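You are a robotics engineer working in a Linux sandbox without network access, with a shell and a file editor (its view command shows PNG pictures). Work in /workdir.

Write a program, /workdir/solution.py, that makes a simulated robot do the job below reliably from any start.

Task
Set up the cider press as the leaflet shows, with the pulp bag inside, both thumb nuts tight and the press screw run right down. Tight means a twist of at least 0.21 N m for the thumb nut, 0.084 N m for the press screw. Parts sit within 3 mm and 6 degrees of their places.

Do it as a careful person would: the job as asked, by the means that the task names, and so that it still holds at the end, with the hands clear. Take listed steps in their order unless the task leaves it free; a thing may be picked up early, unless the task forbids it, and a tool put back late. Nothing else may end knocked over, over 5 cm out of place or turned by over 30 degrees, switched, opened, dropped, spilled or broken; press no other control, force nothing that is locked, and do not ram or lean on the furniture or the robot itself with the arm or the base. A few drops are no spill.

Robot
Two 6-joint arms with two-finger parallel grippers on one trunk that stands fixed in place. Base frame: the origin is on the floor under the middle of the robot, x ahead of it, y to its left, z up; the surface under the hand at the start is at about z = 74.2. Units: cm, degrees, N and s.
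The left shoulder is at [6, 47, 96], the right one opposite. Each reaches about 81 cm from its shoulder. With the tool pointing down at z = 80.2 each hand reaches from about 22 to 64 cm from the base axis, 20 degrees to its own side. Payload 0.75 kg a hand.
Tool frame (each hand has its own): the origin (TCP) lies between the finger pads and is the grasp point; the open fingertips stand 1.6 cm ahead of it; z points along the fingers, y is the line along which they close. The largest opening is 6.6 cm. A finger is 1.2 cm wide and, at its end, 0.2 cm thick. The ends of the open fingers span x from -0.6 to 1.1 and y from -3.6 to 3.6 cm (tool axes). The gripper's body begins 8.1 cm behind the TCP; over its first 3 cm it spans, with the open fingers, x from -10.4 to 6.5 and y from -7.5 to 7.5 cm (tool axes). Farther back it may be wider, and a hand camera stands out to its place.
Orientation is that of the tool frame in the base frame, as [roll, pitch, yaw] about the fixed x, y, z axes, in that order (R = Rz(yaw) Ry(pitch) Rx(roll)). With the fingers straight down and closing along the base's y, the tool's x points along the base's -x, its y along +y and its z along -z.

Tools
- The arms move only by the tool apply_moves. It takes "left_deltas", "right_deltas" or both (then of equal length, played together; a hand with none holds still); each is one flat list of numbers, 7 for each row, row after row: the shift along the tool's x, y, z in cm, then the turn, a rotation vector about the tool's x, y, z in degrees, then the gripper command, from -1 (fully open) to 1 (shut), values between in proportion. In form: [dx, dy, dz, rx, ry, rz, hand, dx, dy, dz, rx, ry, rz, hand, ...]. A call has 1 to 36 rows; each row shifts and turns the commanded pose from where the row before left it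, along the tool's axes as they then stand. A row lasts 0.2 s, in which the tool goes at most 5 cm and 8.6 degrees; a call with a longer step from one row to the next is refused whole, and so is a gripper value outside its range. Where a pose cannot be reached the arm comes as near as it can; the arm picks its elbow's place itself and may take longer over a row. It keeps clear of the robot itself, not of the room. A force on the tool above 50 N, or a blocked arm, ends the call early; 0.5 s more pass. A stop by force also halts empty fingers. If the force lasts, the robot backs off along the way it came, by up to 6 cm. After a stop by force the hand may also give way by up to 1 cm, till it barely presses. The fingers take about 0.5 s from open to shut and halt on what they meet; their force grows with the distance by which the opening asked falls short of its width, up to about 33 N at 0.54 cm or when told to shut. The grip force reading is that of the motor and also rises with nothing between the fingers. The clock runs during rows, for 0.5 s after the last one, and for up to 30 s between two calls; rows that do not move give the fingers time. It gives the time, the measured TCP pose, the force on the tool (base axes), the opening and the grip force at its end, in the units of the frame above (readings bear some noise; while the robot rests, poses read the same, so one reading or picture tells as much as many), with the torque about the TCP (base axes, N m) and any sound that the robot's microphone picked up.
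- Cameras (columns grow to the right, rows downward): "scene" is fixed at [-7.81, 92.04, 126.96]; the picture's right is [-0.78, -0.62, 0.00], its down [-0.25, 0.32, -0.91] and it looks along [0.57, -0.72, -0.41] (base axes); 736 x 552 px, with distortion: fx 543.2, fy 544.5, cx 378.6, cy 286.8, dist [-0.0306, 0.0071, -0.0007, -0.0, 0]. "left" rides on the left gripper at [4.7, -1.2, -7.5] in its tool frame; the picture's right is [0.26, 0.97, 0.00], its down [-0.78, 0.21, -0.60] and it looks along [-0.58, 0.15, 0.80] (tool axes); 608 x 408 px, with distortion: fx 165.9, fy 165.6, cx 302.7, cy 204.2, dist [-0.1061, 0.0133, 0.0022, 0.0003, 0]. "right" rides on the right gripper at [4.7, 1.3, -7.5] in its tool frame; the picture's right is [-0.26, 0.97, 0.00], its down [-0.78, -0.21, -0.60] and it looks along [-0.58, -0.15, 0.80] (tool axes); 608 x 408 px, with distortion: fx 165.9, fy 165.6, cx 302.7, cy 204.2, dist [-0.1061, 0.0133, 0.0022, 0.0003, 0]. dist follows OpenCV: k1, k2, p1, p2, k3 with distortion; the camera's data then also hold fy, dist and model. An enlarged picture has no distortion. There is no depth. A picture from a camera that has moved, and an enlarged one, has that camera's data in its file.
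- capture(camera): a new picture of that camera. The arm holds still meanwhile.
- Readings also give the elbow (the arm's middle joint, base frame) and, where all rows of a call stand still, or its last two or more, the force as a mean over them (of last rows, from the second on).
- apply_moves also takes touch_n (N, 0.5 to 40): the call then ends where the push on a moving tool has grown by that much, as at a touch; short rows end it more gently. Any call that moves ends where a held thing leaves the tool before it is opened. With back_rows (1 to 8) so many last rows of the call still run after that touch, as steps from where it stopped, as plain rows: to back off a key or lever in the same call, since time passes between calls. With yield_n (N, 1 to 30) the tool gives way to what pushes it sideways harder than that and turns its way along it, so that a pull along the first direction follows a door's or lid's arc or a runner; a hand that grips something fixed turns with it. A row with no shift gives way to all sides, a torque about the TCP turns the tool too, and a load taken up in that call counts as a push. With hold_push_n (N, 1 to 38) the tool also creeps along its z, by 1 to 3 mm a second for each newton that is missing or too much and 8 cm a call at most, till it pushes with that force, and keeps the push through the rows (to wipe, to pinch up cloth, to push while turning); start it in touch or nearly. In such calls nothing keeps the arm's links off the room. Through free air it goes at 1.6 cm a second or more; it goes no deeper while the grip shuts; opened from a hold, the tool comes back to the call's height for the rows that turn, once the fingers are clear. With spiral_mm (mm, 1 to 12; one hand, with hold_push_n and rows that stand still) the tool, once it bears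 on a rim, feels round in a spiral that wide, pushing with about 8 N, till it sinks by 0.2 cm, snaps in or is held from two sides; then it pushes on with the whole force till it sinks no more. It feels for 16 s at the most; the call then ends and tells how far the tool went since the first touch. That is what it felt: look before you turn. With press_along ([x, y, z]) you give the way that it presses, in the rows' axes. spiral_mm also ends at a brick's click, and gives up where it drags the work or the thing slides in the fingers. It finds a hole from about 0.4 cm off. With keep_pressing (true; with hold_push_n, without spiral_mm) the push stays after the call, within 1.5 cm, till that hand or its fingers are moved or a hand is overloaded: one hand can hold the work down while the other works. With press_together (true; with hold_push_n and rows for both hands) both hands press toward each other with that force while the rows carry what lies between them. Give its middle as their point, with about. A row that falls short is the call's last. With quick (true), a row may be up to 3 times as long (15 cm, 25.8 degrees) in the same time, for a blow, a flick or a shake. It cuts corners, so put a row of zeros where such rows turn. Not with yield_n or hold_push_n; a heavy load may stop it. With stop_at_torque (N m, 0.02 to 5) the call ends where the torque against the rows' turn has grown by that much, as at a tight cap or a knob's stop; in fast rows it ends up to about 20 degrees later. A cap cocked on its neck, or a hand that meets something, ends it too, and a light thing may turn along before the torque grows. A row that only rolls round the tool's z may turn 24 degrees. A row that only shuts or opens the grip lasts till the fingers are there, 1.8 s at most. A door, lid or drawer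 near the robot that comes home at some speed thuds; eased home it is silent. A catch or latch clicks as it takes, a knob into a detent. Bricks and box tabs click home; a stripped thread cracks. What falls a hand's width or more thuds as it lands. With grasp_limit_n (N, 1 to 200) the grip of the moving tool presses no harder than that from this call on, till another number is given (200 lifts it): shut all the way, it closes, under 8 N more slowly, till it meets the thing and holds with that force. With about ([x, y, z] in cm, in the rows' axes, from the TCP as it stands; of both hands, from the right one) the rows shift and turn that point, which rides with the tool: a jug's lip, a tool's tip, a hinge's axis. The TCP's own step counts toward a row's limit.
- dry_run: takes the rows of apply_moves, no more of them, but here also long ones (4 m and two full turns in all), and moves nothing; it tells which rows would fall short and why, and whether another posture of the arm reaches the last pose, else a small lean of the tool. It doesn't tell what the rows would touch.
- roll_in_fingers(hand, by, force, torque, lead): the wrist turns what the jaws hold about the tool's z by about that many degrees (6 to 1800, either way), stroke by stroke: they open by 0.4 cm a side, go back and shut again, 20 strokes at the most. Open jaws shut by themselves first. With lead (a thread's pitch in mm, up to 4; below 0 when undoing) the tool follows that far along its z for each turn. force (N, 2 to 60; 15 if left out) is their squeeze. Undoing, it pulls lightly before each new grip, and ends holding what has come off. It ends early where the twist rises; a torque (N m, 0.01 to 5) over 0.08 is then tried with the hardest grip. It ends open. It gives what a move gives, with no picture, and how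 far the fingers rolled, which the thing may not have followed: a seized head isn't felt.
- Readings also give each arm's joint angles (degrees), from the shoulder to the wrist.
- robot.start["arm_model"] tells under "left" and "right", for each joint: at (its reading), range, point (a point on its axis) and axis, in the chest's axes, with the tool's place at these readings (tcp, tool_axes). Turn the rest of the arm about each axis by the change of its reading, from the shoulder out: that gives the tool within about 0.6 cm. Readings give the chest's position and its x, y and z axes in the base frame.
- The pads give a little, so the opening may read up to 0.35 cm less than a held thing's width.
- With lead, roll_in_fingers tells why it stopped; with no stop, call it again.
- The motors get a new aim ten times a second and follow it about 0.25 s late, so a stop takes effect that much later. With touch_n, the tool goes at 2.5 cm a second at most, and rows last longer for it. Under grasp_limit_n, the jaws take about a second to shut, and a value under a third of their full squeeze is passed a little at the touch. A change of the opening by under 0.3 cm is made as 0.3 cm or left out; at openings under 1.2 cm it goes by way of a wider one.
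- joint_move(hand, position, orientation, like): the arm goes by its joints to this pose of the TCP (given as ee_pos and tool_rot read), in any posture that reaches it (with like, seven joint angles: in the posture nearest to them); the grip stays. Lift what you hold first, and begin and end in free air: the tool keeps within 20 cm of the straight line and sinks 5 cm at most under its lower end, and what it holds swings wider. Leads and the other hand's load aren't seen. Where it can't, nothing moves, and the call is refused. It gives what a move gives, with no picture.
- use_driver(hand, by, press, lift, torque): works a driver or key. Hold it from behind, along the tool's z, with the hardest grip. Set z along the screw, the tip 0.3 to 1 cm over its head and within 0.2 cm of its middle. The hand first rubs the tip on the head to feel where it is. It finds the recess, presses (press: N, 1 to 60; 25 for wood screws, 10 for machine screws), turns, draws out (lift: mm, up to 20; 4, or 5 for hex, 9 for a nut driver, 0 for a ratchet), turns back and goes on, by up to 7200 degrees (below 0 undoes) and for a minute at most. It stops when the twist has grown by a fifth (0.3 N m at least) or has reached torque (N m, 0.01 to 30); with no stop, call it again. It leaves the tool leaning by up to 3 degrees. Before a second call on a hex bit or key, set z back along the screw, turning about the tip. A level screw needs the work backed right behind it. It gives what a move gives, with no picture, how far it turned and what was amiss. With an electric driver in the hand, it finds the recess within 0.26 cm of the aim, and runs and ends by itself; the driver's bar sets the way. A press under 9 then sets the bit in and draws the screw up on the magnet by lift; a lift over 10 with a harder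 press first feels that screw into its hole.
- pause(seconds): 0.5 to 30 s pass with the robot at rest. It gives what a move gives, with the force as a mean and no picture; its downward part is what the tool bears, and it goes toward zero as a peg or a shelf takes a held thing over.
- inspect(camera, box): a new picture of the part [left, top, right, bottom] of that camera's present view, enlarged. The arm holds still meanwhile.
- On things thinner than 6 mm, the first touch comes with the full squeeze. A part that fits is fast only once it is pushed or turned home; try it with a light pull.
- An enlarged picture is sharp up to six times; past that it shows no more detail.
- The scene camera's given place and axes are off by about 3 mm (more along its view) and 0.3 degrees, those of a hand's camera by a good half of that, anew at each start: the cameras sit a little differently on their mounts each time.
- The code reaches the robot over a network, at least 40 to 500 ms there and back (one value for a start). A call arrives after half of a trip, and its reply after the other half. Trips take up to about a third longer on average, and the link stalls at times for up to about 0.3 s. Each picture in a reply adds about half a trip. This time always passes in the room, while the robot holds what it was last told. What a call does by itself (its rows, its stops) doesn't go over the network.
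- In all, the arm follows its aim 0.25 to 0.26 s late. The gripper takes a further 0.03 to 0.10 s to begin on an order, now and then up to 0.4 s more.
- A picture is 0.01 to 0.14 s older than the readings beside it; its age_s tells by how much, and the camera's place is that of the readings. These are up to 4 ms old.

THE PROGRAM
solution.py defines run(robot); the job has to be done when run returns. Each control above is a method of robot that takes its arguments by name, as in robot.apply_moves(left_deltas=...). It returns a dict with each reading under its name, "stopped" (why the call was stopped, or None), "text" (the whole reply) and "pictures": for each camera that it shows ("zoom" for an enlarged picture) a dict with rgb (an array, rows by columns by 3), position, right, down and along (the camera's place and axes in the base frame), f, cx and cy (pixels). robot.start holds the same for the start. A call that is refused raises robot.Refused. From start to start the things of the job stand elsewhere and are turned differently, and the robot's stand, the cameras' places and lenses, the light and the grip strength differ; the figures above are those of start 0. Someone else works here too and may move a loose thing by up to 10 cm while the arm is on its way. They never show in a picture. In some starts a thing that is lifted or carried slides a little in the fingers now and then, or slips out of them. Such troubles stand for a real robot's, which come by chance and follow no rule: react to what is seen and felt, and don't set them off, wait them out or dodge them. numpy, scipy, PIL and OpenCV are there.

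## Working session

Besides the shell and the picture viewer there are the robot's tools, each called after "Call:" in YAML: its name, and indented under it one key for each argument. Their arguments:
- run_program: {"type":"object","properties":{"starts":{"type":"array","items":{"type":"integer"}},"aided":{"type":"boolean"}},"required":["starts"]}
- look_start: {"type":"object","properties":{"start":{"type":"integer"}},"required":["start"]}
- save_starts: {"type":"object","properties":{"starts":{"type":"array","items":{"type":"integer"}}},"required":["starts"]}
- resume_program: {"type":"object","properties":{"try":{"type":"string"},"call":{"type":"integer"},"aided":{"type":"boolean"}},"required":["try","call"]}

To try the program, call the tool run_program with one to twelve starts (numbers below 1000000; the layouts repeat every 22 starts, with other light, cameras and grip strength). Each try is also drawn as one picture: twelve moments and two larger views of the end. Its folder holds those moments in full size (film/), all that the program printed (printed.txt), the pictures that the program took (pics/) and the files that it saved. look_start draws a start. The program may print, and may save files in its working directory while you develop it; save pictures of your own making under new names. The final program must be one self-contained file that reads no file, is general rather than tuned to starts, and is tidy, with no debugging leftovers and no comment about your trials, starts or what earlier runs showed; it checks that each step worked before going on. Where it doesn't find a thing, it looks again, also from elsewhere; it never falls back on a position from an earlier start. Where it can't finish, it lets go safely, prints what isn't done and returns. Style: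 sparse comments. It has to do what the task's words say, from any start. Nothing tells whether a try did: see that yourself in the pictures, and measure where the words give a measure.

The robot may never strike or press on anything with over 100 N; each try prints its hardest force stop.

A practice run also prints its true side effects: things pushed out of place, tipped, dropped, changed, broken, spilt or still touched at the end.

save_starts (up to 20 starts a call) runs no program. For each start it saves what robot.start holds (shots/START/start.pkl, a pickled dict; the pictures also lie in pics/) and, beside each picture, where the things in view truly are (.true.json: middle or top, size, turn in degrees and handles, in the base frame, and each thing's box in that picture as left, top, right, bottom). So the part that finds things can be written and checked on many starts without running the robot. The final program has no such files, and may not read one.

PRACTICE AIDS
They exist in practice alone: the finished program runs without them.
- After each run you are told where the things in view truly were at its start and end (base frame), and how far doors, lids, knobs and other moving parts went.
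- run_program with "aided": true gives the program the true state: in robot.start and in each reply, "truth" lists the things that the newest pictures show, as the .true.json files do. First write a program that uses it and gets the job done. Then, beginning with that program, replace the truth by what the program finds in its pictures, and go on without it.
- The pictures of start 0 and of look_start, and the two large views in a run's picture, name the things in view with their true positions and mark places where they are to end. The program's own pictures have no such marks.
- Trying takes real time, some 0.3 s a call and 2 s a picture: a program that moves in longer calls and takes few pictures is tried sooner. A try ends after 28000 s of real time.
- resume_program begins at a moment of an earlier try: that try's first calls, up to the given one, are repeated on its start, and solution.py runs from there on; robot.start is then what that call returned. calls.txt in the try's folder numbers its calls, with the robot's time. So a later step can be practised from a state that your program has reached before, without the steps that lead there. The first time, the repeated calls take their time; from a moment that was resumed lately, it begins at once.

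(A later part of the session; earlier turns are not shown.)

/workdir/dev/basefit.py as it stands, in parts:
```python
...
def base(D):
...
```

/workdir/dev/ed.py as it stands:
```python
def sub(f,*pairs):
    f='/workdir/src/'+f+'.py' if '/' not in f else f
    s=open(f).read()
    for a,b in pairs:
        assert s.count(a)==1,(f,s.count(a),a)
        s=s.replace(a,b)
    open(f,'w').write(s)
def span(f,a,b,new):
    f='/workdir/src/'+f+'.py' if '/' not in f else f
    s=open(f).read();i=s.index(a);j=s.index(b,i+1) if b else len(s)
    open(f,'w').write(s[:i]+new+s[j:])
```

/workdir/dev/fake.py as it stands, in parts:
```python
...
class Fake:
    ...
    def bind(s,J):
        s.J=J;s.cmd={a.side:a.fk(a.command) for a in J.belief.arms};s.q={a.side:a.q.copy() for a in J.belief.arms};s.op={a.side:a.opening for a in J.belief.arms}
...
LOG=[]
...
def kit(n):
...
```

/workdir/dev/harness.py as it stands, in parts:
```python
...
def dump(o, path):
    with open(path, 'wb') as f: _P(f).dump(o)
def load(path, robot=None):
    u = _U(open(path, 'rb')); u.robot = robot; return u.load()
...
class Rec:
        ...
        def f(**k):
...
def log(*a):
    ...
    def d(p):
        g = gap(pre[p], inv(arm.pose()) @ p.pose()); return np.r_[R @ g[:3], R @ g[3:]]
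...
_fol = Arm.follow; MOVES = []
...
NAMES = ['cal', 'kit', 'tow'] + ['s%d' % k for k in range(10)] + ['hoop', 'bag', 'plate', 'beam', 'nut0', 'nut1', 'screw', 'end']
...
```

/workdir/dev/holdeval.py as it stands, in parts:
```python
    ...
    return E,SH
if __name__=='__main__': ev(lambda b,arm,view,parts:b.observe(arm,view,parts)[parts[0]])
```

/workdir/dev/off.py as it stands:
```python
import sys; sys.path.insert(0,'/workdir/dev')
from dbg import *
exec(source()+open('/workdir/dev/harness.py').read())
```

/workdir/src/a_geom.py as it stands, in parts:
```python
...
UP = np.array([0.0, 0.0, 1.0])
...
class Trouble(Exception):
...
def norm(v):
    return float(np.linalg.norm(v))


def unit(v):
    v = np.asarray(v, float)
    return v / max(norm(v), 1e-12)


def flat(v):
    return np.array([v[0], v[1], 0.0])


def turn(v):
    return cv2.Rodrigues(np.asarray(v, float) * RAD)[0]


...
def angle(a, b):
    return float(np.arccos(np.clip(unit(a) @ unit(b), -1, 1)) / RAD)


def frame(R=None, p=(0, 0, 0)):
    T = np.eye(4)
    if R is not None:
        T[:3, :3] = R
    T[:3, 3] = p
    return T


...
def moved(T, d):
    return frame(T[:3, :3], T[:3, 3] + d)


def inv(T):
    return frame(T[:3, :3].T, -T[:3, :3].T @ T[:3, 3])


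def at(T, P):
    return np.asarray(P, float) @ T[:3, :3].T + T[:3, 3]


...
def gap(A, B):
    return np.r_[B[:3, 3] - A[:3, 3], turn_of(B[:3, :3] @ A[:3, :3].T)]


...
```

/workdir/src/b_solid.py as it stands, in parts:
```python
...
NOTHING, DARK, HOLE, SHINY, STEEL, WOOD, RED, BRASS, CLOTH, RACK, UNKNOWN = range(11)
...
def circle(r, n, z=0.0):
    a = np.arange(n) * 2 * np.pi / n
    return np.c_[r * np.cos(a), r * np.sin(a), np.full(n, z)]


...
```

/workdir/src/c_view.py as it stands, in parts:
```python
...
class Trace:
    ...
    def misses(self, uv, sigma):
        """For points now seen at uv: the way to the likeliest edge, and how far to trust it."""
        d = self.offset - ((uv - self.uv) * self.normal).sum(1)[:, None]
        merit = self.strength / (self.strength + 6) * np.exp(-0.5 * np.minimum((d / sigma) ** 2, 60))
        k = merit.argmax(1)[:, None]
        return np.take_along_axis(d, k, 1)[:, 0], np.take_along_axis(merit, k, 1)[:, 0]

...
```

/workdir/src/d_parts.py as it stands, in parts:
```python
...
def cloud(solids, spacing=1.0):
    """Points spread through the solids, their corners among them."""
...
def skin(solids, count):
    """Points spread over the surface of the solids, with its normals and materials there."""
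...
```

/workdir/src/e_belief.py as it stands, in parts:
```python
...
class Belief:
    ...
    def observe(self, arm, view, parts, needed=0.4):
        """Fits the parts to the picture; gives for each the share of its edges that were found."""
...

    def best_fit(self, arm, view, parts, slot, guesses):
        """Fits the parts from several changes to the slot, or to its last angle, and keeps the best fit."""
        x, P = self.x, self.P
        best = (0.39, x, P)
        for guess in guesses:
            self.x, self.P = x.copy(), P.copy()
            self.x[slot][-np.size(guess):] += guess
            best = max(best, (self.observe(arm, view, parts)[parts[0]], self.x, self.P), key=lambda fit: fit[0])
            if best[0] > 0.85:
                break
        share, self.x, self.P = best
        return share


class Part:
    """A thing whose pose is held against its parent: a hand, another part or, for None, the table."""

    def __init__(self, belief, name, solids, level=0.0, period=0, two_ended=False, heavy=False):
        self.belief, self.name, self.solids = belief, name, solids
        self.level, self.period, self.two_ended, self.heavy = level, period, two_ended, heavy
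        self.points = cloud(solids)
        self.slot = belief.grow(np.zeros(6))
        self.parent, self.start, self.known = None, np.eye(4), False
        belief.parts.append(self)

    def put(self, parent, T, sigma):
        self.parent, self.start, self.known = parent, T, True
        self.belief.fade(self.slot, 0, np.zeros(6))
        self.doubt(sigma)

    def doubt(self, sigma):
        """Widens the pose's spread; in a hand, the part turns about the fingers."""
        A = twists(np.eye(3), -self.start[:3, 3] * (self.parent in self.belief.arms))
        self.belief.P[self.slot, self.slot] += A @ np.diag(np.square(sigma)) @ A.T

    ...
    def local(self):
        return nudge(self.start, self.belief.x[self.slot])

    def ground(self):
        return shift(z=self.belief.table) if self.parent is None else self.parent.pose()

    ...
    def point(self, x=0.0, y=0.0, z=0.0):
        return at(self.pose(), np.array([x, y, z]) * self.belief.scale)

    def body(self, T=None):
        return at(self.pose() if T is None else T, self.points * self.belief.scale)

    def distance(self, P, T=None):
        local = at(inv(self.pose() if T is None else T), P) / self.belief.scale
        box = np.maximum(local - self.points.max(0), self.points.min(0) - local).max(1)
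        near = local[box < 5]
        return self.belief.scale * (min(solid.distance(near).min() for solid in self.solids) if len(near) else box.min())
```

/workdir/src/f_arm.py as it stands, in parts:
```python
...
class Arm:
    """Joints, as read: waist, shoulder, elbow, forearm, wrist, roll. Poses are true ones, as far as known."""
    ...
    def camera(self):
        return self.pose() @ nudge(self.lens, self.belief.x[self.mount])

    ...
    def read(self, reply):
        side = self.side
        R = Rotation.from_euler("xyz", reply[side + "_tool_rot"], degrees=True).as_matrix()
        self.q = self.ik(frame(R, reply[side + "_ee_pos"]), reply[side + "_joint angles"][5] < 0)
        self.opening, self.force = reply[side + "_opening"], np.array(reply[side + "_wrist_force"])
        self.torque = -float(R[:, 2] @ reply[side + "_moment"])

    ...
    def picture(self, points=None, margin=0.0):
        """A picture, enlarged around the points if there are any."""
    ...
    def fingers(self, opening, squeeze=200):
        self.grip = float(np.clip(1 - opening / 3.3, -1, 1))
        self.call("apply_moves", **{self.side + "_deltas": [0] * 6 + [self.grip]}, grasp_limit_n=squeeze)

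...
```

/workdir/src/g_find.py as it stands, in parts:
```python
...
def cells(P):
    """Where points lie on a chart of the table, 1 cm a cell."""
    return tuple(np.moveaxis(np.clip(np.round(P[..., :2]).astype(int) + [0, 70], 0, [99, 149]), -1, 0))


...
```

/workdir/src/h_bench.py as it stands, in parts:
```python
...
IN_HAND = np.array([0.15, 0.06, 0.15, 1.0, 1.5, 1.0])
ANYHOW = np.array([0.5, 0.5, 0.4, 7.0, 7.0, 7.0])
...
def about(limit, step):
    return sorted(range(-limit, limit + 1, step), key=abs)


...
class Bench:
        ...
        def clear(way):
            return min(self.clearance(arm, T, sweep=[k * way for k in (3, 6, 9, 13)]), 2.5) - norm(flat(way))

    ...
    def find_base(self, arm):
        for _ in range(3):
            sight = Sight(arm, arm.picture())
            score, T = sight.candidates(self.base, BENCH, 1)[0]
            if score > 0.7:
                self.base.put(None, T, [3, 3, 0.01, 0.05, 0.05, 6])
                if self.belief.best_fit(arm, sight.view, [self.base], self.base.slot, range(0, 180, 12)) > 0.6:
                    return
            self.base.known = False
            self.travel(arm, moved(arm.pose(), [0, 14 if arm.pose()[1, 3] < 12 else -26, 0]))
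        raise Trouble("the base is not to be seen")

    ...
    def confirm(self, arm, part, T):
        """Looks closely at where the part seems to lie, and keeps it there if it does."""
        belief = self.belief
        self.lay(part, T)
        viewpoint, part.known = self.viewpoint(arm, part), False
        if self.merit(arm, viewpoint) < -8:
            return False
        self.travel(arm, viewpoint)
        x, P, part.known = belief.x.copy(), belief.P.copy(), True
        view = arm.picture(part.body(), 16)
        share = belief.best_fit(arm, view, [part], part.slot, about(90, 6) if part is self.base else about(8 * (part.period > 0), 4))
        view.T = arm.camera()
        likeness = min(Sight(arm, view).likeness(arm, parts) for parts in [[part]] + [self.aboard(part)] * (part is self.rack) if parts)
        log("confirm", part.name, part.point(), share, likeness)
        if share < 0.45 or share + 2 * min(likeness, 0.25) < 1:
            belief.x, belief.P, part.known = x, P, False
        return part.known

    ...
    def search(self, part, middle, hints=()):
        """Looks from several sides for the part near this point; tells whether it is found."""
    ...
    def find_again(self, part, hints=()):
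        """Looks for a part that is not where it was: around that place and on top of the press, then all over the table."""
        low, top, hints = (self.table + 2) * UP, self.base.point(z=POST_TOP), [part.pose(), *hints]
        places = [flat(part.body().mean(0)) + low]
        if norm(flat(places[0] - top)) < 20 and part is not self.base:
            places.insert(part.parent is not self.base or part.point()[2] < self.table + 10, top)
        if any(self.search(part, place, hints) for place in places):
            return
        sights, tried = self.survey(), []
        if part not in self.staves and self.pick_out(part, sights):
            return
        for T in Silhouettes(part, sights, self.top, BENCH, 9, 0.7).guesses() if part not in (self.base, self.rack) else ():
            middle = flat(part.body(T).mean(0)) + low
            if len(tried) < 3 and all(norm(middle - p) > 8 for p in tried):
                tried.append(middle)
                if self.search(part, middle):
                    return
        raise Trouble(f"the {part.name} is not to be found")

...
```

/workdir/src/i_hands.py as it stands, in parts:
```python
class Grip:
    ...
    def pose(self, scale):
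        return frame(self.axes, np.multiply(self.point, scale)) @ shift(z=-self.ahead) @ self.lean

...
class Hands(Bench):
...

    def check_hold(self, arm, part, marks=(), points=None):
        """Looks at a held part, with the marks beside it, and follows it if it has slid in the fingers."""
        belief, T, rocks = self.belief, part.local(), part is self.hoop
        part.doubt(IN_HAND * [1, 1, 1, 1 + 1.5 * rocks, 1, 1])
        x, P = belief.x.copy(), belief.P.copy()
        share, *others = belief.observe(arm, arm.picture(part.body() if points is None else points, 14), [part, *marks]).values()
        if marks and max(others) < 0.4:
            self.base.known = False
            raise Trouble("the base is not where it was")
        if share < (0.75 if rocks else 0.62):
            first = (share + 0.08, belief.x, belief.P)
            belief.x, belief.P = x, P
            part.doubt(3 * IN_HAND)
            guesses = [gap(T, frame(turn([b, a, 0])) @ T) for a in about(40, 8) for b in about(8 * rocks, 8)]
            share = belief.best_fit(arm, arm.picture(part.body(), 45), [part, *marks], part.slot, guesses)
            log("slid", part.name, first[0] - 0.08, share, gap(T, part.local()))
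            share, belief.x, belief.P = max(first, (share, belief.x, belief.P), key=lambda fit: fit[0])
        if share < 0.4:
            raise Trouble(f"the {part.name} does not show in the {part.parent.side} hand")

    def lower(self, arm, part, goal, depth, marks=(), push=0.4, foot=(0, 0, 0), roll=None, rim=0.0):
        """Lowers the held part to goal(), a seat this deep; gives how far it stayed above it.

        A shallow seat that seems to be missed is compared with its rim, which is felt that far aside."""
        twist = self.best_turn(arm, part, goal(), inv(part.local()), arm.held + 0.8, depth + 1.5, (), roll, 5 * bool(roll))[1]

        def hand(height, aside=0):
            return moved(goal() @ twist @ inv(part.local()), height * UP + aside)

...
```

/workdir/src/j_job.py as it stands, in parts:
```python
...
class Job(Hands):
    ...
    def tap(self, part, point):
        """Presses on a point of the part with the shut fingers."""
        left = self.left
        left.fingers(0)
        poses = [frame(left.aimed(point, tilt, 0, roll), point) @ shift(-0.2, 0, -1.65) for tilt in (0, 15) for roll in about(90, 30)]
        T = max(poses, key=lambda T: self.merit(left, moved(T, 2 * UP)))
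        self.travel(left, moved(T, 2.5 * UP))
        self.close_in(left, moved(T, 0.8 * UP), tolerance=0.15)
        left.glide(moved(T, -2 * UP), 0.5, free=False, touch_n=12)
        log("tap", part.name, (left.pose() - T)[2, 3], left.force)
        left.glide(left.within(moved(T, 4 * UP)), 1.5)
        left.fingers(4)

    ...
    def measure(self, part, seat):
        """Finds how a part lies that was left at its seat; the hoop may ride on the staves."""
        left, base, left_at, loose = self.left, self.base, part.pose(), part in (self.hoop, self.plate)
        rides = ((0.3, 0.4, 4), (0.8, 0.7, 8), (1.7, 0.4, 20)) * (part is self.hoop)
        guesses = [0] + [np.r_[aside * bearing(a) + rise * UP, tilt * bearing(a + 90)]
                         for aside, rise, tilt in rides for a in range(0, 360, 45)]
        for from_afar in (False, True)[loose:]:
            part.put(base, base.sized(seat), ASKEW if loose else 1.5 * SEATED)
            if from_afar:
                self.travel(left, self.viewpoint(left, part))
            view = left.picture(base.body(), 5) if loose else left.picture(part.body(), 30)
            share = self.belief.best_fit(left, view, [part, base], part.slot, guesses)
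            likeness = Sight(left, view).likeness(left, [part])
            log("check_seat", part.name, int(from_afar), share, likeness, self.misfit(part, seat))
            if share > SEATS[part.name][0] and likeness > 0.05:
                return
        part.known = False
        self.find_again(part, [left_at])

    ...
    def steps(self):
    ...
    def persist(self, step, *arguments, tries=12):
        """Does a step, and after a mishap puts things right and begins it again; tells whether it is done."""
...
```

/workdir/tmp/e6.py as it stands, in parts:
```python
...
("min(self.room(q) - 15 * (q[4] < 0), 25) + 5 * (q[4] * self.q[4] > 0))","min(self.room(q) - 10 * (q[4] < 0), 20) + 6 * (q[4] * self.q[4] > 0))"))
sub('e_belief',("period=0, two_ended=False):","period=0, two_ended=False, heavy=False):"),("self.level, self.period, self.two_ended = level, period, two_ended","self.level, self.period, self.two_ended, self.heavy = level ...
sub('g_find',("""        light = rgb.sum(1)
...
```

```bash
cd /workdir; cat dev/fake.py tmp/t3.py tmp/q5.py; which gcc cc g++ clang tcc; python3 -c "import numba" 2>&1 | tail -1
```

```text
"""Kinematic stand-in for the robot: catches planning faults offline."""
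exec(open('/workdir/dev/off.py').read())
import types
class Fake:
    is_robot=True
    def __init__(s):s.t=0;s.n=0;s.worst=(9,'')
    def bind(s,J):
        s.J=J;s.cmd={a.side:a.fk(a.command) for a in J.belief.arms};s.q={a.side:a.q.copy() for a in J.belief.arms};s.op={a.side:a.opening for a in J.belief.arms}
    def reply(s):
        r=dict(stopped=None,text='',time=s.t);Rec.t=s.t;Rec.n=s.n
        for a in s.J.belief.arms:
            T=a.fk(s.q[a.side]);r[a.side+'_ee_pos']=T[:3,3];r[a.side+'_joint angles']=np.insert(s.q[a.side],2,0);r[a.side+'_tool_rot']=Rotation.from_matrix(T[:3,:3]).as_euler('xyz',degrees=True)
            r[a.side+'_opening']=s.op[a.side];r[a.side+'_wrist_force']=[0,0,0];r[a.side+'_moment']=[0,0,0]
        return r
    def apply_moves(s,**k):
        s.n+=1;s.t+=.8
        for a in s.J.belief.arms:
            rows=np.reshape(k.get(a.side+'_deltas',[]),(-1,7));assert len(rows)<=36
            for r in rows:
                assert norm(r[:3])<=5 and (norm(r[3:6])<=8.6 or norm(r[3:5])==0 and abs(r[5])<=24),r
                s.t+=.2;s.cmd[a.side]=s.cmd[a.side]@frame(turn(r[3:6]),r[:3]);c=min((a.ik(s.cmd[a.side],f) for f in (0,1)),key=lambda c:norm(c-s.q[a.side]))-a.SAG
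                s.q[a.side]=np.clip(s.q[a.side],c-a.PLAY,c+a.PLAY)
                assert a.room(c)>-13,('joint limit',a.side,c)
                if r[6]<1:s.op[a.side]=3.3*(1-r[6])
                elif not a.load():
                    f=sys._getframe(1)
                    while f and 'width' not in f.f_locals:f=f.f_back
                    s.op[a.side]=f.f_locals['width']*s.J.scale-.2 if f else 1.33
        return s.reply()
    def roll_in_fingers(s,**k):
        s.n+=1;s.t+=10;r=s.reply();r['text']='twist reached';return r
    def joint_move(s,hand,position,orientation,like):
        a=getattr(s.J,hand);s.n+=1;s.t+=2;s.flips=getattr(s,'flips',0)+1
        s.cmd[hand]=frame(Rotation.from_euler('xyz',orientation,degrees=True).as_matrix(),position);s.q[hand]=a.ik(s.cmd[hand],like[5]<0)-a.SAG;return s.reply()
    def pause(s,**k):return s.reply()
def picture(arm,points=None,margin=0):arm.robot.t+=.3;arm.robot.n+=1;return arm.wide
Arm.picture=picture
Belief.observe=lambda s,arm,view,parts,needed=.4:dict.fromkeys(parts,.9)
Arm.follow=_fol
Sight.__init__=lambda *a:None;Sight.likeness=lambda *a:.6
LOG=[]
def log(*a):
    LOG.append(a)
    if a[0]=='tight way':print(Rec.stage,sys._getframe(2).f_code.co_name,why2(sys._getframe(1).f_locals))
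def kit(n):
    f=[x for x in sorted(glob.glob(f'/workdir/runs/*_start{n}/cp_*_kit.pkl')) if '021_start1/' not in x]
    if not f:return None
    F=Fake();J=load(f[-1],F);J.__class__=Job;F.bind(J)
    if not hasattr(J,'back'):J.chart_table(J.top)
    for p in J.belief.parts:p.heavy=p.name=='bag'
    for a in J.belief.arms:a.senses=np.ones(6)
    if not hasattr(J,'failures'):
        J.failures,J.friction,J.surveys=dict.fromkeys(J.staves,0),.03,1
        for p in J.belief.parts:
            p.two_ended=p.name in('stave','nut');p.solids=globals()[p.name+'_solids']();p.points=cloud(p.solids)
            if p.name in('stave','screw'):p.period=180
            if p.name=='stave':p.level=STAVE_LENGTH
    return J,F
def chart(J,k=4,extra=(),title=''):
    im=cv2.resize(np.dstack([J.top*70+150]*3).astype(np.uint8),None,fx=k,fy=k,interpolation=cv2.INTER_NEAREST)
    px=lambda P:np.int32((np.asarray(P)[...,1::-1]+[70.5,.5])*k)
    col=dict(base=(0,90,0),rack=(0,50,100),stave=(0,150,220),hoop=(120,120,120),bag=(0,200,200),plate=(60,140,0),beam=(0,0,220),nut=(0,120,255),screw=(200,0,200),holder=(0,0,90))
    for p in J.belief.parts:
        if p.known:
            for s in p.solids:cv2.fillConvexPoly(im,cv2.convexHull(px(at(p.pose(),at(s.T,s.points)*J.scale))),col[p.name])
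    for T in extra:
        for s in J.base.solids[2:6:3]:cv2.polylines(im,[cv2.convexHull(px(at(T,at(s.T,s.points)*J.scale)))],True,(255,0,0),1)
    for a in J.belief.arms:cv2.circle(im,tuple(px(a.shoulder).tolist()),51*k,(255,120,0),1)
    im=np.ascontiguousarray(im[10*k:85*k,15*k:145*k][::-1,::-1]);cv2.putText(im,title,(5,20),0,.7,(0,0,0),2);return im
exec(open('/workdir/dev/fake.py').read())
import traceback
_r=Arm.roll
def roll(s,to,step=23.5,**o):_r(s,to,step,**o);s.cnt=getattr(s,'cnt',0)+bool(o);return bool(o) and s.cnt%3==0
Arm.roll=roll
for n in map(int,sys.argv[1:]):
    J,F=kit(n);LOG.clear();t0=time.time()
    J.tighten=lambda t:True
    for name,(_,f,*a) in list(zip(NAMES,J.steps()))[2:]:
        Rec.stage=name
        try:f(*a)
        except Trouble as e:print('TROUBLE',name,e,[x.name for x in traceback.extract_tb(e.__traceback__)][1:],why(e));break
        if name=='tow':cv2.imwrite(f'/workdir/tmp/c{n:02d}.png',chart(J,3,title=str(n)));print(n,'tow t %.0f cpu %.0f'%(F.t,time.time()-t0),[l[1] for l in LOG if l[0]=='grip'])
    print(n,'t %.0f cpu %.0f flips %d'%(F.t,time.time()-t0,getattr(F,'flips',0)),' '.join('%s%s%.0f%s'%(l[1][:2],l[2][0].upper(),-l[3],'*'*l[4]) for l in LOG if l[0]=='fetch'),[round(l[1],2) for l in LOG if l[0]=='tight way'],flush=True)
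import sys; sys.path.insert(0,'/workdir/dev')
from off import *
import off
off.log=lambda *a:None
for f in sys.argv[1:]:
    J,arm,part,sights,middle,hints,truth=load('runs/'+f)
    J.identify(arm,part,sights,middle,hints)
    print(f,part.body().mean(0)-J.base.point(),part.pose()[2,:3])
    dump((J,part),'tmp/case_%s_%s.pkl'%(f.split('/')[0][9:],part.name))
    for a in J.belief.arms:
        t=time.time(); r=sorted([(J.rate(a,part,part.pose(),g),k) for k,g in enumerate(J.handles(part))])[::-1]
        print(' ',a.side,len(r),[(round(float(m),1),k) for m,k in r[:5]],'%.1fs'%(time.time()-t))
ModuleNotFoundError: No module named 'numba'which: no gcc in (/usr/local/sbin:/usr/local/bin:/usr/sbin:/usr/bin:/sbin:/bin)
which: no cc in (/usr/local/sbin:/usr/local/bin:/usr/sbin:/usr/bin:/sbin:/bin)
which: no g++ in (/usr/local/sbin:/usr/local/bin:/usr/sbin:/usr/bin:/sbin:/bin)
which: no clang in (/usr/local/sbin:/usr/local/bin:/usr/sbin:/usr/bin:/sbin:/bin)
which: no tcc in (/usr/local/sbin:/usr/local/bin:/usr/sbin:/usr/bin:/sbin:/bin)
```

```bash
cd /workdir; export OMP_NUM_THREADS=1 OPENBLAS_NUM_THREADS=1; python3 - <<'E'
import sys; sys.path.insert(0,'dev')
from ed import *
span('e_belief','    def best_fit(','\n\nclass Part:','''    def closeness(self, arm, view, part):
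        """How exactly the part's outline lies on edges."""
        for trace in self.trace(arm, view, [part]).values():
            trace.search(6)
            return trace.misses(trace.uv, 1.2)[1].mean()
        return 0.0

    def best_fit(self, arm, view, parts, slot, guesses, enough=0.85):
        """Fits the parts from several changes to the slot, or to its last angle, and keeps the best fit of the first."""
        x, P = self.x, self.P
        best = (0, dict.fromkeys(parts, 0.0), x, P)
        for guess in guesses:
            self.x, self.P = x.copy(), P.copy()
            self.x[slot][-np.size(guess):] += guess
            shares = self.observe(arm, view, parts)
            rating = shares[parts[0]] + 3 * self.closeness(arm, view, parts[0]) if shares[parts[0]] >= 0.4 else 0
            if rating > best[0] or not np.any(guess):
                best = (rating, shares, self.x, self.P)
            if best[1][parts[0]] > enough:
                break
        _, shares, self.x, self.P = best
        return shares
''')
sub('h_bench',
 ("range(0, 180, 12)) > 0.6:","range(0, 180, 12))[self.base] > 0.6:"),
 ("        share = belief.best_fit(arm, view, [part], part.slot, about(90, 6) if part is self.base else about(8 * (part.period > 0), 4))\n",
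  "        turns = about(90, 6) if part is self.base else about(8 * (part.period > 0), 4)\n        share = belief.best_fit(arm, view, [part], part.slot, turns)[part]\n"),
 ("places.insert(part.parent is not self.base or part.point()[2] < self.table + 10, top)","places.insert(int(part.parent is not self.base or part.point()[2] < self.table + 10), top)"))
sub('j_job',("part.slot, guesses)\n            likeness","part.slot, guesses)[part]\n            likeness"))
span('i_hands','    def check_hold(','    def lower(','''    def check_hold(self, arm, part, marks=(), points=None):
        """Looks at a held part, with the marks beside it, and follows it if it has slid in the fingers."""
        belief, T, rocks, parts = self.belief, part.local(), part is self.hoop, [part, *marks]
        part.doubt(IN_HAND * [1.2, 1, 1.4, 1 + 1.5 * rocks, 1, 1])
        x, P = belief.x, belief.P
        away = unit(part.point(z=part.level) - arm.camera()[:3, 3]) @ part.ground()[:3, :3]
        depths = [np.r_[0.45 * k * away, 0, 0, 0] for k in about(2 * (part in self.staves), 1)]
        shares = belief.best_fit(arm, arm.picture(part.body() if points is None else points, 14), parts, part.slot, depths, 1)
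        if marks and max(map(shares.get, marks)) < 0.4:
            self.base.known = False
            raise Trouble("the base is not where it was")
        share = shares[part]
        if share < (0.75 if rocks else 0.62):
            first = (share + 0.08, belief.x, belief.P)
            belief.x, belief.P = x, P
            part.doubt(3 * IN_HAND)
            guesses = [gap(T, frame(turn([b, a, 0])) @ T) for a in about(40, 8) for b in about(8 * rocks, 8)]
            share = belief.best_fit(arm, arm.picture(part.body(), 45), parts, part.slot, guesses)[part]
            log("slid", part.name, first[0] - 0.08, share, gap(T, part.local()))
            share, belief.x, belief.P = max(first, (share, belief.x, belief.P), key=lambda fit: fit[0])
        if share < 0.4:
            raise Trouble(f"the {part.name} does not show in the {part.parent.side} hand")

''')
E
grep -n best_fit src/*.py | cut -c1-150; grep -h 'slid ' runs/02[2345]*/log.txt | cut -c1-130 | awk '{printf "%s %.2f %.2f ", $4,$5,$6; for(i=7;i<=NF;i++) printf "%s ",$i; print ""}' | sort | head -70
```

```text
src/e_belief.py:121:    def best_fit(self, arm, view, parts, slot, guesses, enough=0.85):
src/h_bench.py:139:                belief.best_fit(arm, views[-1][0], [base], arm.offsets, about(8 * (len(views) < 3), 4))
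src/h_bench.py:154:                if self.belief.best_fit(arm, sight.view, [self.base], self.base.slot, range(0, 180, 12))[self.base] > 0.6:
src/h_bench.py:199:        share = belief.best_fit(arm, view, [part], part.slot, turns)[part]
src/i_hands.py:171:        shares = belief.best_fit(arm, arm.picture(part.body() if points is None else points, 14), parts, part.slot, depths, 1)
src/i_hands.py:181:            share = belief.best_fit(arm, arm.picture(part.body(), 45), parts, part.slot, guesses)[part]
src/i_hands.py:474:            self.belief.best_fit(left, left.picture(np.r_[base.body(), base.body(track[0])], 10), [base], base.slot, guesses)
src/j_job.py:91:            share = self.belief.best_fit(left, view, [part, base], part.slot, guesses)[part]
bag 0.31 0.60 [-1.27 0.11 1.07 -0.19 -7.74 0.98] 
bag 0.43 0.83 [ -4.41 -0. 1.86 0.27 -25.43 0.83] 
bag 0.58 0.65 [-0. -0.03 -0.01 1.19 -0.26 1.48] 
bag 0.59 0.59 [ 0.68 0.23 -0.76 1.63 5.7 2.48] 
beam 0.38 0.53 [ 2.55 -0.03 2.81 -1. 25.66 1.69] 
beam 0.44 0.66 [ 0.19 -0.52 -0.37 3.62 -0.95 -0.06] 
beam 0.51 0.64 [-0. 0.1 0.17 -2.76 1.96 0.06] 
beam 0.54 0.64 [ 0.14 -0.07 -0.34 2.36 3.42 -0.26] 
beam 0.56 0.56 [-0.04 0.07 -0.24 -1.41 3.88 -0.09] 
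beam 0.59 0.68 [-0.64 0.1 0.84 0.92 0.43 -1.51] 
beam 0.61 0.67 [ 0.12 -0. -0.17 0.13 3.17 0.22] 
beam 0.61 0.69 [ 0.06 -0.11 -0.05 0.71 0.58 0.04] 
hoop 0.12 0.39 [0. 0. 0. 0. 0. 0.] 
hoop 0.21 0.50 [ -1.35 -0.31 -2.26 -11.69 35.05 2.4 ] 
hoop 0.24 0.43 [-2.29 -0.03 0.47 -1.41 44.66 -3.01] 
hoop 0.25 0.60 [-1.93 -0.26 -1.32 -4.06 40.69 -2.28] 
hoop 0.30 0.44 [ 1.69 0.41 0.17 3.13 -34.67 -3.87] 
hoop 0.31 0.42 [ 1.47 0.02 0.33 -0.44 -27.7 -8.72] 
hoop 0.32 0.44 [ 1.3 -0.29 -1.72 -10.8 39.6 -7.46] 
hoop 0.34 0.42 [-0.44 0.1 -0.79 2.73 11.22 -2.94] 
hoop 0.37 0.59 [-0.94 -0. -0.3 4.99 8.22 2.55] 
hoop 0.38 0.39 [0. 0. 0. 0. 0. 0.] 
hoop 0.38 0.43 [-0.02 -0.11 -0.35 2.55 -1.8 -2.65] 
hoop 0.41 0.41 [ 0.1 0.09 0.16 -2.67 1.29 -0.24] 
hoop 0.42 0.69 [ 0.21 -0.02 -0.5 3.09 21.07 -0.1 ] 
hoop 0.48 0.68 [ 0.28 0.16 -0.09 -2.27 8.82 3.36] 
hoop 0.54 0.79 [ 0.11 0.06 -0.24 1.91 5.12 1.74] 
hoop 0.56 0.66 [-0.38 -0.04 -0.07 4.68 -5.67 -1.5 ] 
hoop 0.57 0.56 [-0.34 0.01 -0.35 0.88 7.23 -3.1 ] 
hoop 0.57 0.90 [ 0.03 -0.11 -0.24 2.57 1.52 1.42] 
hoop 0.59 0.60 [ 0.09 0.02 -0.06 -0.39 2.07 3.77] 
hoop 0.59 0.72 [ 0.08 -0.06 -0.08 1.11 -0.07 1.54] 
hoop 0.59 0.85 [ 0.18 0.22 -0.76 -5.89 -0.21 -1.39] 
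hoop 0.60 0.59 [ 0.21 0.02 -0.16 -0.63 3.41 0.55] 
hoop 0.60 0.61 [ 0.18 -0.02 -0.12 -0.41 2.94 -3.49] 
hoop 0.60 0.61 [-0.04 -0.1 0.06 -0.71 -2.63 -1.39] 
hoop 0.60 0.63 [ 0.15 -0.03 -0.09 -0.63 2.05 -6.39] 
hoop 0.61 0.58 [ 0.19 -0.02 -0.14 0.61 3.71 3.63] 
hoop 0.61 0.62 [ 0.18 -0.03 -0.11 -0.65 2.77 -5.75] 
hoop 0.61 0.63 [ 0.17 -0.02 -0.1 -0.61 2.44 -5.41] 
hoop 0.61 0.63 [ 0.27 0.03 -0.2 -2.2 3.74 -0.32] 
hoop 0.61 0.64 [ 0.19 0. -0.16 -0.43 3.29 1.05] 
hoop 0.61 0.79 [ 0.05 -0.04 -0.05 0.58 4.22 0.63] 
hoop 0.62 0.89 [ 0.23 0.15 -0.47 -3.68 1.14 -4.53] 
hoop 0.65 0.89 [ 0.09 -0.2 -0.59 4.9 0.08 0.34] 
hoop 0.67 0.94 [ 0.34 -0.1 -0.17 2.01 -0.96 4.28] 
hoop 0.69 0.81 [ 0.24 -0. 0.08 -0.18 3.97 -3.32] 
hoop 0.75 0.74 [ 0. 0.13 -0.14 -1.66 -0.9 1.52] 
plate 0.35 0.65 [ 0.34 0. -0.06 3.34 17.55 4.03] 
plate 0.52 0.83 [-0.08 0. 0.5 -3.78 -8.78 -1.56] 
plate 0.56 0.73 [-0.43 -0.02 0.12 0.06 0.62 0.46] 
screw 0.38 0.92 [ -0.36 0.07 2.22 -7.55 -23.31 -1.74] 
stave 0.24 0.39 [0. 0. 0. 0. 0. 0.] 
stave 0.26 0.39 [0. 0. 0. 0. 0. 0.] 
stave 0.28 0.39 [0. 0. 0. 0. 0. 0.] 
stave 0.28 0.51 [ 1.32 -0.04 4.08 -0.05 39.59 -2.19] 
stave 0.31 0.39 [0. 0. 0. 0. 0. 0.] 
stave 0.33 0.63 [ -0.57 0.47 -2.3 -6.02 -13.77 -4.49] 
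stave 0.33 0.65 [ 1.13 0.13 -1.32 3.06 15.81 0.9 ] 
stave 0.34 0.39 [0. 0. 0. 0. 0. 0.] 
stave 0.51 0.64 [ 0.28 0.06 -2.26 2.02 20.12 -0.87] 
stave 0.51 0.67 [-0.04 0.32 -0.45 -2.13 -1.47 -0.88] 
stave 0.53 0.78 [-1.31 0.67 1.22 -3.77 -6.34 -0.33] 
stave 0.53 0.83 [ 0.14 0.13 0.61 -1.86 3.2 -5.18] 
stave 0.54 0.58 [ 0.37 -0.33 -1.15 2.77 2.39 4.79] 
stave 0.54 0.61 [ 2.43 -0.37 -1.59 1.84 13.01 0.71] 
stave 0.54 0.63 [ 0.62 -0.38 -0.51 1.2 2.29 -1.07] 
stave 0.55 0.63 [ -7.61 1.16 0.71 -5.69 -38.39 -0.03] 
stave 0.56 0.57 [ 0.51 -0.23 -0.44 -0.78 2.27 -3.07] 
stave 0.56 0.88 [-0.32 -0. 0.46 -1.53 4.18 -1.09] 
```

```bash
cd /workdir; export OMP_NUM_THREADS=1 OPENBLAS_NUM_THREADS=1; cat > dev/phys.py <<'E'
# crude rigid-body drops against the believed scene; exec'd after fake.py
from scipy.ndimage import map_coordinates
H=0.2; LO=np.array([5,-62,-1.]); SH=(400,650,125)
_pts={}
def surface(part):
    if part.name not in _pts:
        P=[skin(part.solids,250)[0]]
        for s in part.solids:
            if isinstance(s,Rod):
                n=int(np.clip(s.r*14,10,60))
                for r in [s.r]+[h.r for h in s.holes if h.r>2]: P+=[at(s.T,circle(r,n,z)) for z in np.linspace(s.z0,s.z1,2 if s.r>1 else int((s.z1-s.z0)/.4)+2)]
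            else: P+=[at(s.T,np.linspace(*l,int(norm(l[1]-l[0])/.3)+2)) for l in s.lines]
        P=np.concatenate(P);Q=np.random.default_rng(0).uniform(P.min(0),P.max(0),(100000,3));Q=Q[np.min([s.distance(Q) for s in part.solids],0)<0]
        c=Q.mean(0);Q=Q-c;_pts[part.name]=(P-c,c,np.eye(3)*(Q**2).sum(1).mean()-Q.T@Q/len(Q))
    P,c,I=_pts[part.name];k=part.belief.scale;return P*k,c*k,I*k*k
def field(J,part):
    z=LO[2]+H*np.arange(SH[2]);F=np.empty(SH,np.float32);F[:]=np.minimum(z,1.2)
    for p in J.belief.known:
        if p is part: continue
        B=p.body()-J.table*UP;a=np.maximum(((B.min(0)-1.5-LO)/H).astype(int),0);b=np.minimum(((B.max(0)+1.5-LO)/H).astype(int),SH)
        if (b<=a).any(): continue
        G=np.stack(np.mgrid[a[0]:b[0],a[1]:b[1],a[2]:b[2]],-1).reshape(-1,3)*H+LO+J.table*UP;L=at(inv(p.pose()),G)/J.scale;d=np.full(len(L),9.)
        for s in p.solids:
            Q=at(s.T,s.points);m=np.all((L>Q.min(0)-1.3)&(L<Q.max(0)+1.3),1)
            if s.material!=UNKNOWN and m.any(): d[m]=np.minimum(d[m],s.distance(L[m]))
        v=F[a[0]:b[0],a[1]:b[1],a[2]:b[2]];np.minimum(v,d.reshape(v.shape)*J.scale,out=v)
    return F
def fall(J,part,poses,vels=None,T=1.6,mu=.6,seed=0,F=None):
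    F=field(J,part) if F is None else F;P,c,I=surface(part);rng=np.random.default_rng(seed);n=len(poses);Ii=np.linalg.inv(I)
    R=np.array([E[:3,:3] for E in poses]);x=np.array([at(E,c) for E in poses])-J.table*UP
    v=np.zeros((n,3)) if vels is None else np.array(vels,float);w=rng.normal(0,1.5 if vels is not None else .05,(n,3));dt=1.2e-3;L=np.zeros((n,len(P),3));still=0
    for it in range(int(T/dt)):
        v[:,2]-=981*dt;w*=1-1.5*dt
        r=P@R.transpose(0,2,1);g=(r+x[:,None]-LO)/H;i=np.clip((g+.5).astype(int),1,np.array(SH)-2)
        b,k=np.nonzero(F[i[...,0],i[...,1],i[...,2]]<.2+np.linalg.norm(v,axis=1)[:,None]*dt)
        if len(b):
            q=np.clip(g[b,k],1,np.array(SH)-2);D=map_coordinates(F,np.concatenate([q]+[q+s*.5*e for e in np.eye(3) for s in (1,-1)]).T,order=1).reshape(7,-1)
            N=(D[1::2]-D[2::2]).T;N/=np.linalg.norm(N,axis=1)[:,None]+1e-9;d=D[0]-.03;rr=r[b,k];Iw=R@Ii@R.transpose(0,2,1)
            u=((v[b]+np.cross(w[b],rr))*N).sum(1);m=d+1.5*np.minimum(u,0)*dt<.01;b,k,N,d,rr=b[m],k[m],N[m],d[m],rr[m]
        if len(b):
            X=np.cross(rr[:,None],np.eye(3)).transpose(0,2,1);A=Iw[b]@X;K=np.eye(3)-X@A
            kn=np.einsum('ni,nij,nj->n',N,K,N);kt=np.trace(K,axis1=1,axis2=2)-kn;cnt=np.bincount(b,minlength=n)[b];M=(b==np.arange(n)[:,None])*1.
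            want=np.where(d>0,-d/dt,np.minimum(-d*.1/dt,10));l=L[b,k]*.95;dl=l
            for _ in range(7):
                v+=M@dl;w+=M@np.einsum('nij,nj->ni',A,dl)
                u=v[b]-np.einsum('nij,nj->ni',X,w[b]);un=(u*N).sum(1);ln0=(l*N).sum(1);ln=np.maximum(ln0+(want-un)/kn/cnt,0)
                lt=l-ln0[:,None]*N-(u-un[:,None]*N)/(kt*cnt)[:,None];lt*=np.minimum(1,mu*ln/(np.linalg.norm(lt,axis=1)+1e-12))[:,None]
                dl=ln[:,None]*N+lt-l;l=l+dl
            v+=M@dl;w+=M@np.einsum('nij,nj->ni',A,dl);L[:]=0;L[b,k]=l*np.minimum(1,2.5/(np.linalg.norm(l,axis=1)+1e-9))[:,None]
        x+=v*dt;R=Rotation.from_rotvec(w*dt).as_matrix()@R
        still=still+1 if np.abs(v).max()<.6 and np.abs(w).max()<.15 else 0
        if still>60:break
    return [frame(R[j],x[j]-R[j]@c+J.table*UP) for j in range(n)],np.linalg.norm(v,axis=1)
E
cat > dev/mkdrops.py <<'E'
exec(open('/workdir/dev/fake.py').read()+open('/workdir/dev/phys.py').read())
def log(*a):pass
_r=Arm.roll
def roll(s,to,step=23.5,**o):_r(s,to,step,**o);s.cnt=getattr(s,'cnt',0)+bool(o);return bool(o) and s.cnt%3==0
Arm.roll=roll;Job.tighten=lambda s,t:True;TR=[]
def fol(s,path,free=True,**o):
    for p in s.load()*free:
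        Ts=[s.pose(q)@p.local() for q in [s.q,*path]];TR.extend((p,B,(B-A)[:3,3]/.2) for A,B in zip(Ts,Ts[1:]) if norm((B-A)[:3,3])>.5)
    return _fol(s,path,free,**o)
Arm.follow=fol;os.makedirs('tmp/drops',exist_ok=True)
for n in map(int,sys.argv[1:]):
    J,F=kit(n);rng=np.random.default_rng(n);want=['s%d'%((n+k)%10) for k in (0,3,7)]+['hoop','bag','plate','beam','nut%d'%(n%2),'screw']
    for name,(_,f,*a) in list(zip(NAMES,J.steps()))[2:]:
        Rec.stage=name;TR.clear()
        if name in want: dump(J,'tmp/drops/J_%d_%s.pkl'%(n,name))
        f(*a)
        if name in want:
            t=time.time();S=[TR[i] for i in rng.choice(len(TR),10)];p=S[0][0]
            ends,sp=fall(J,p,[s[1] for s in S],[s[2] for s in S],seed=n)
            pickle.dump((J.belief.parts.index(p),[s[1] for s in S],ends,sp),open('tmp/drops/D_%d_%s.pkl'%(n,name),'wb'))
            print(n,name,len(TR),'%.0fs'%(time.time()-t),' '.join('r%.0f/z%.1f/%.0f%s'%(norm(flat(p.body(E).mean(0)-J.base.point())),p.body(E)[:,2].min()-J.table,angle(E[:3,2],UP),'~'*int(v>1)) for E,v in zip(ends,sp)),flush=True)
E
time (python3 dev/mkdrops.py 0 & python3 dev/mkdrops.py 1 > /dev/null; wait)
```

```text
0 s0 48 3s r3/z3.1/71 r16/z0.8/90 r23/z0.0/78 r34/z0.9/90 r30/z0.9/90 r46/z2.7/1~ r45/z2.6/39 r46/z2.7/0 r52/z0.0/95 r4/z2.3/69
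0 s3 48 2s r3/z2.4/10 r5/z3.2/41 r22/z0.0/84 r1/z2.3/107 r12/z0.0/115 r16/z0.0/90 r6/z3.9/98 r24/z0.0/90 r23/z0.0/82 r14/z0.0/98
0 s7 42 3s r31/z0.0/111 r2/z2.3/108 r14/z0.8/90 r29/z2.7/0~ r20/z0.8/90 r6/z2.8/39 r16/z0.0/90 r29/z2.7/1~ r14/z0.8/90 r10/z0.0/59
0 hoop 31 3s r0/z12.1/0 r34/z0.0/0 r34/z0.0/0 r0/z12.1/0 r34/z0.0/0 r19/z0.0/6 r34/z0.0/0 r35/z0.0/0 r26/z0.0/13 r32/z0.0/0
0 bag 40 3s r21/z0.0/0 r22/z0.0/0 r22/z0.0/0 r22/z0.0/0 r21/z0.0/0 r12/z0.0/111 r20/z0.1/90~ r15/z0.5/98 r23/z0.0/0 r15/z0.0/90
0 plate 27 2s r1/z13.9/2 r21/z0.0/0 r21/z0.0/0 r1/z11.8/34 r0/z14.0/1 r0/z13.9/2 r21/z0.0/0 r1/z13.9/0 r1/z11.9/33 r3/z13.9/0
0 beam 27 4s r1/z16.5/4 r15/z0.0/0 r4/z14.6/5 r24/z0.0/0 r1/z14.7/90 r25/z0.0/0 r17/z0.0/90 r4/z14.3/4 r1/z14.8/90 r20/z0.0/0
0 nut0 34 2s r23/z0.0/0 r23/z0.0/0 r18/z0.0/0 r14/z0.1/180 r14/z0.1/180 r11/z16.9/0 r23/z0.0/0 r11/z16.9/0 r12/z0.1/180 r22/z0.0/0
0 screw 68 2s r16/z0.1/85 r16/z0.2/84 r26/z1.0/82 r30/z0.3/88 r18/z0.1/85 r17/z0.0/91 r18/z0.1/91 r28/z0.1/103 r5/z12.9/77 r30/z0.1/85
scipy/_lib/_util.py:352: UserWarning: One of the clusters is empty. Re-run kmeans with a different initialization.
  return fun(*args, **kwargs)
scipy/_lib/_util.py:352: UserWarning: One of the clusters is empty. Re-run kmeans with a different initialization.
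  return fun(*args, **kwargs)

real	0m53.105s
user	1m41.557s
sys	0m2.612s
```

```bash
cd /workdir; export OMP_NUM_THREADS=1 OPENBLAS_NUM_THREADS=1; time (python3 -W ignore dev/mkdrops.py 2 3 4 5 6 > tmp/d1.txt 2>&1 & python3 -W ignore dev/mkdrops.py 7 8 9 10 11 > tmp/d2.txt 2>&1; wait); tail -qn1 tmp/d1.txt tmp/d2.txt | cut -c1-200; wc -l tmp/d1.txt tmp/d2.txt; du -sh tmp/drops
cat > dev/rec.py <<'E'
# rec.py OUT PATTERN [i/n]: offline recovery from simulated drops
exec(open('/workdir/dev/fake.py').read()+open('/workdir/dev/phys.py').read())
import re,traceback,warnings;warnings.simplefilter('ignore')
V='-v' in sys.argv
def log(*a):
    LOG.append(a)
    if V and a[0] not in('close_in','check_seat','lower','stroke','height'):print('   ',*a)
_r=Arm.roll
def roll(s,to,step=23.5,**o):_r(s,to,step,**o);s.cnt=getattr(s,'cnt',0)+bool(o);return bool(o) and s.cnt%3==0
Arm.roll=roll;Job.tighten=lambda s,t:True
def search(s,part,middle,hints=()):
    if part is not s.base:
        E=fall(s,part,[part.pose()])[0][0];part.put(None,moved(E,-s.table*UP),ANYHOW);log('fell',angle(E[:3,2],UP))
    part.known=True;return True
Bench.search=search
class Done(BaseException):pass
_low=Hands.lower
def lower(s,arm,part,goal,depth,*a,**k):
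    r=_low(s,arm,part,goal,depth,*a,**k)
    if depth:raise Done()
    return r
Hands.lower=lower
def done(*a):raise Done()
Job.settle=Job.take_again=done
def case(n,name,j):
    F=Fake();J=load('/workdir/tmp/drops/J_%s_%s.pkl'%(n,name),F);J.__class__=Job;F.bind(J)
    k,starts,ends,sp=pickle.load(open('/workdir/tmp/drops/D_%s_%s.pkl'%(n,name),'rb'));p=J.belief.parts[k];p.put(None,moved(ends[j],-J.table*UP),ANYHOW)
    for q in J.belief.parts:q.points=cloud(q.solids) if q.name not in CL else CL[q.name];CL[q.name]=q.points
    return J,F,p
CL={}
if __name__=='__main__':
    i,m=map(int,sys.argv[2].split('/')) if '/' in sys.argv[-1] else (0,1)
    ids=[(*f[:-4].split('_')[1:],j) for f in sorted(glob.glob('tmp/drops/D_*')) for j in range(10)]
    pat=sys.argv[1];ids=[c for c in ids if (':'.join(map(str,c)) in open(pat).read().split() if os.path.exists(pat) else re.fullmatch(pat,':'.join(map(str,c))))][i::m]
    for n,name,j in ids:
        J,F,p=case(n,name,j);LOG.clear();t=time.time();c=p.body().mean(0);Rec.stage=name
        tag='%s:%s:%d r%.0f/z%.1f/%.0f'%(n,name,j,norm(flat(c-J.base.point())),p.body()[:,2].min()-J.table,angle(p.pose()[:3,2],UP))
        if not cv2.dilate(J.top,np.ones((3,3)))[cells(c)]:print(tag,'OFF',c,flush=True);continue
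        try:ok=J.persist(*list(J.steps())[NAMES.index(name)][1:],tries=2)
        except Done:ok=True
        print(tag,'ok' if ok else 'FAIL','%.0fs'%(time.time()-t),' '.join('%s%.0f%s'%(l[2][0].upper(),-l[3],'*'*l[4]) if l[0]=='fetch' else l[0] for l in LOG if l[0] in('fetch','fell','rake')),*['|%s@%s'%(str(l[1])[:40],'>'.join(x.name for x in traceback.extract_tb(l[1].__traceback__)[-3:])) for l in LOG if l[0]=='MISHAP'],flush=True)
E
cat > dev/rec.sh <<'E'
cd /workdir; export OMP_NUM_THREADS=1 OPENBLAS_NUM_THREADS=1
python3 dev/rec.py "$2" 0/2 > tmp/$1.0 2>&1 & python3 dev/rec.py "$2" 1/2 > tmp/$1.1 2>&1; wait
cat tmp/$1.0 tmp/$1.1 | grep -v '\.$' | sort -t: -k2,2 -k1,1n > tmp/$1.txt
for s in 's[0-9]' hoop bag plate beam 'nut.' screw; do echo -n "$s $(grep -c ":$s:.* ok " tmp/$1.txt)/$(grep -c ":$s:.* FAIL " tmp/$1.txt)/$(grep -c ":$s:.* OFF " tmp/$1.txt)  "; done; echo
E
time sh dev/rec.sh a0 '(0|1):.*'; grep -v ' ok ' tmp/a0.txt | cut -c1-170
```

```text
6 screw 48 2s r20/z0.1/85 r23/z0.1/85 r9/z0.6/130 r14/z0.1/85 r15/z0.1/85 r38/z0.1/85 r6/z10.6/53 r20/z0.1/85 r16/z0.1/85 r15/z0.0/85~
11 screw 92 2s r25/z0.1/85 r52/z0.0/85 r57/z0.0/85 r56/z0.1/85 r53/z0.1/85 r16/z0.1/85 r18/z0.1/85 r57/z0.1/85 r18/z0.1/85 r3/z13.9/145
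   45 tmp/d1.txt
   45 tmp/d2.txt
   90 total
202M	tmp/drops
s[0-9] 52/8/0  hoop 20/0/0  bag 13/4/3  plate 19/1/0  beam 20/0/0  nut. 19/1/0  screw 20/0/0  
0:bag:5 r12/z0.0/111 FAIL 6s L138 L138 |no hand can get at the bag@persist>mount>fetch |no hand can get at the bag@persist>mount>fetch
0:bag:6 r20/z0.1/90 FAIL 6s L138 L138 |no hand can get at the bag@persist>mount>fetch |no hand can get at the bag@persist>mount>fetch
0:bag:7 r15/z0.5/98 FAIL 5s L127 L127 |no hand can get at the bag@persist>mount>fetch |no hand can get at the bag@persist>mount>fetch
0:bag:9 r15/z0.0/90 FAIL 6s L138 L138 |no hand can get at the bag@persist>mount>fetch |no hand can get at the bag@persist>mount>fetch
1:bag:4 r34/z0.0/90 OFF [71.12 26.94 77.52]
1:bag:5 r39/z0.0/90 OFF [70.83 37.45 77.55]
1:bag:8 r31/z0.0/90 OFF [64.52 32.06 77.48]
0:nut0:8 r11/z0.1/180 FAIL 4s L21 L21 |no hand can get at the nut@persist>run_down>fetch |no hand can get at the nut@persist>run_down>fetch
1:plate:3 r20/z0.2/180 FAIL 2s L1000 L1000 |no hand can get at the plate@persist>mount>fetch |no hand can get at the plate@persist>mount>fetch
0:s0:3 r34/z0.9/90 FAIL 5s R22 R22 |no hand can get at the stave@fit_stave>mount>fetch |no hand can get at the stave@fit_stave>mount>fetch
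0:s0:4 r30/z0.9/90 FAIL 5s R19 R19 |no hand can get at the stave@fit_stave>mount>fetch |no hand can get at the stave@fit_stave>mount>fetch
0:s3:0 r3/z2.4/10 FAIL 6s L14 L14 |no hand can get at the stave@fit_stave>mount>fetch |no hand can get at the stave@fit_stave>mount>fetch
0:s3:3 r1/z2.3/107 FAIL 5s R16 R16 |no hand can get at the stave@fit_stave>mount>fetch |no hand can get at the stave@fit_stave>mount>fetch
1:s4:2 r29/z1.1/31 FAIL 6s R12 R13 |no hand can get at the stave@fit_stave>mount>fetch |no hand can get at the stave@fit_stave>mount>fetch
1:s4:4 r27/z1.0/90 FAIL 7s R17 R18 |no hand can get at the stave@fit_stave>mount>fetch |no hand can get at the stave@fit_stave>mount>fetch
1:s8:2 r1/z2.5/104 FAIL 7s R12 R12 |no hand can get at the stave@fit_stave>mount>fetch |no hand can get at the stave@fit_stave>mount>fetch
1:s8:4 r2/z2.2/107 FAIL 7s R13 R13 |no hand can get at the stave@fit_stave>mount>fetch |no hand can get at the stave@fit_stave>mount>fetch
real	4m21.842s
user	8m20.899s
sys	0m12.707s

real	3m29.279s
user	6m11.828s
sys	0m4.560s
```

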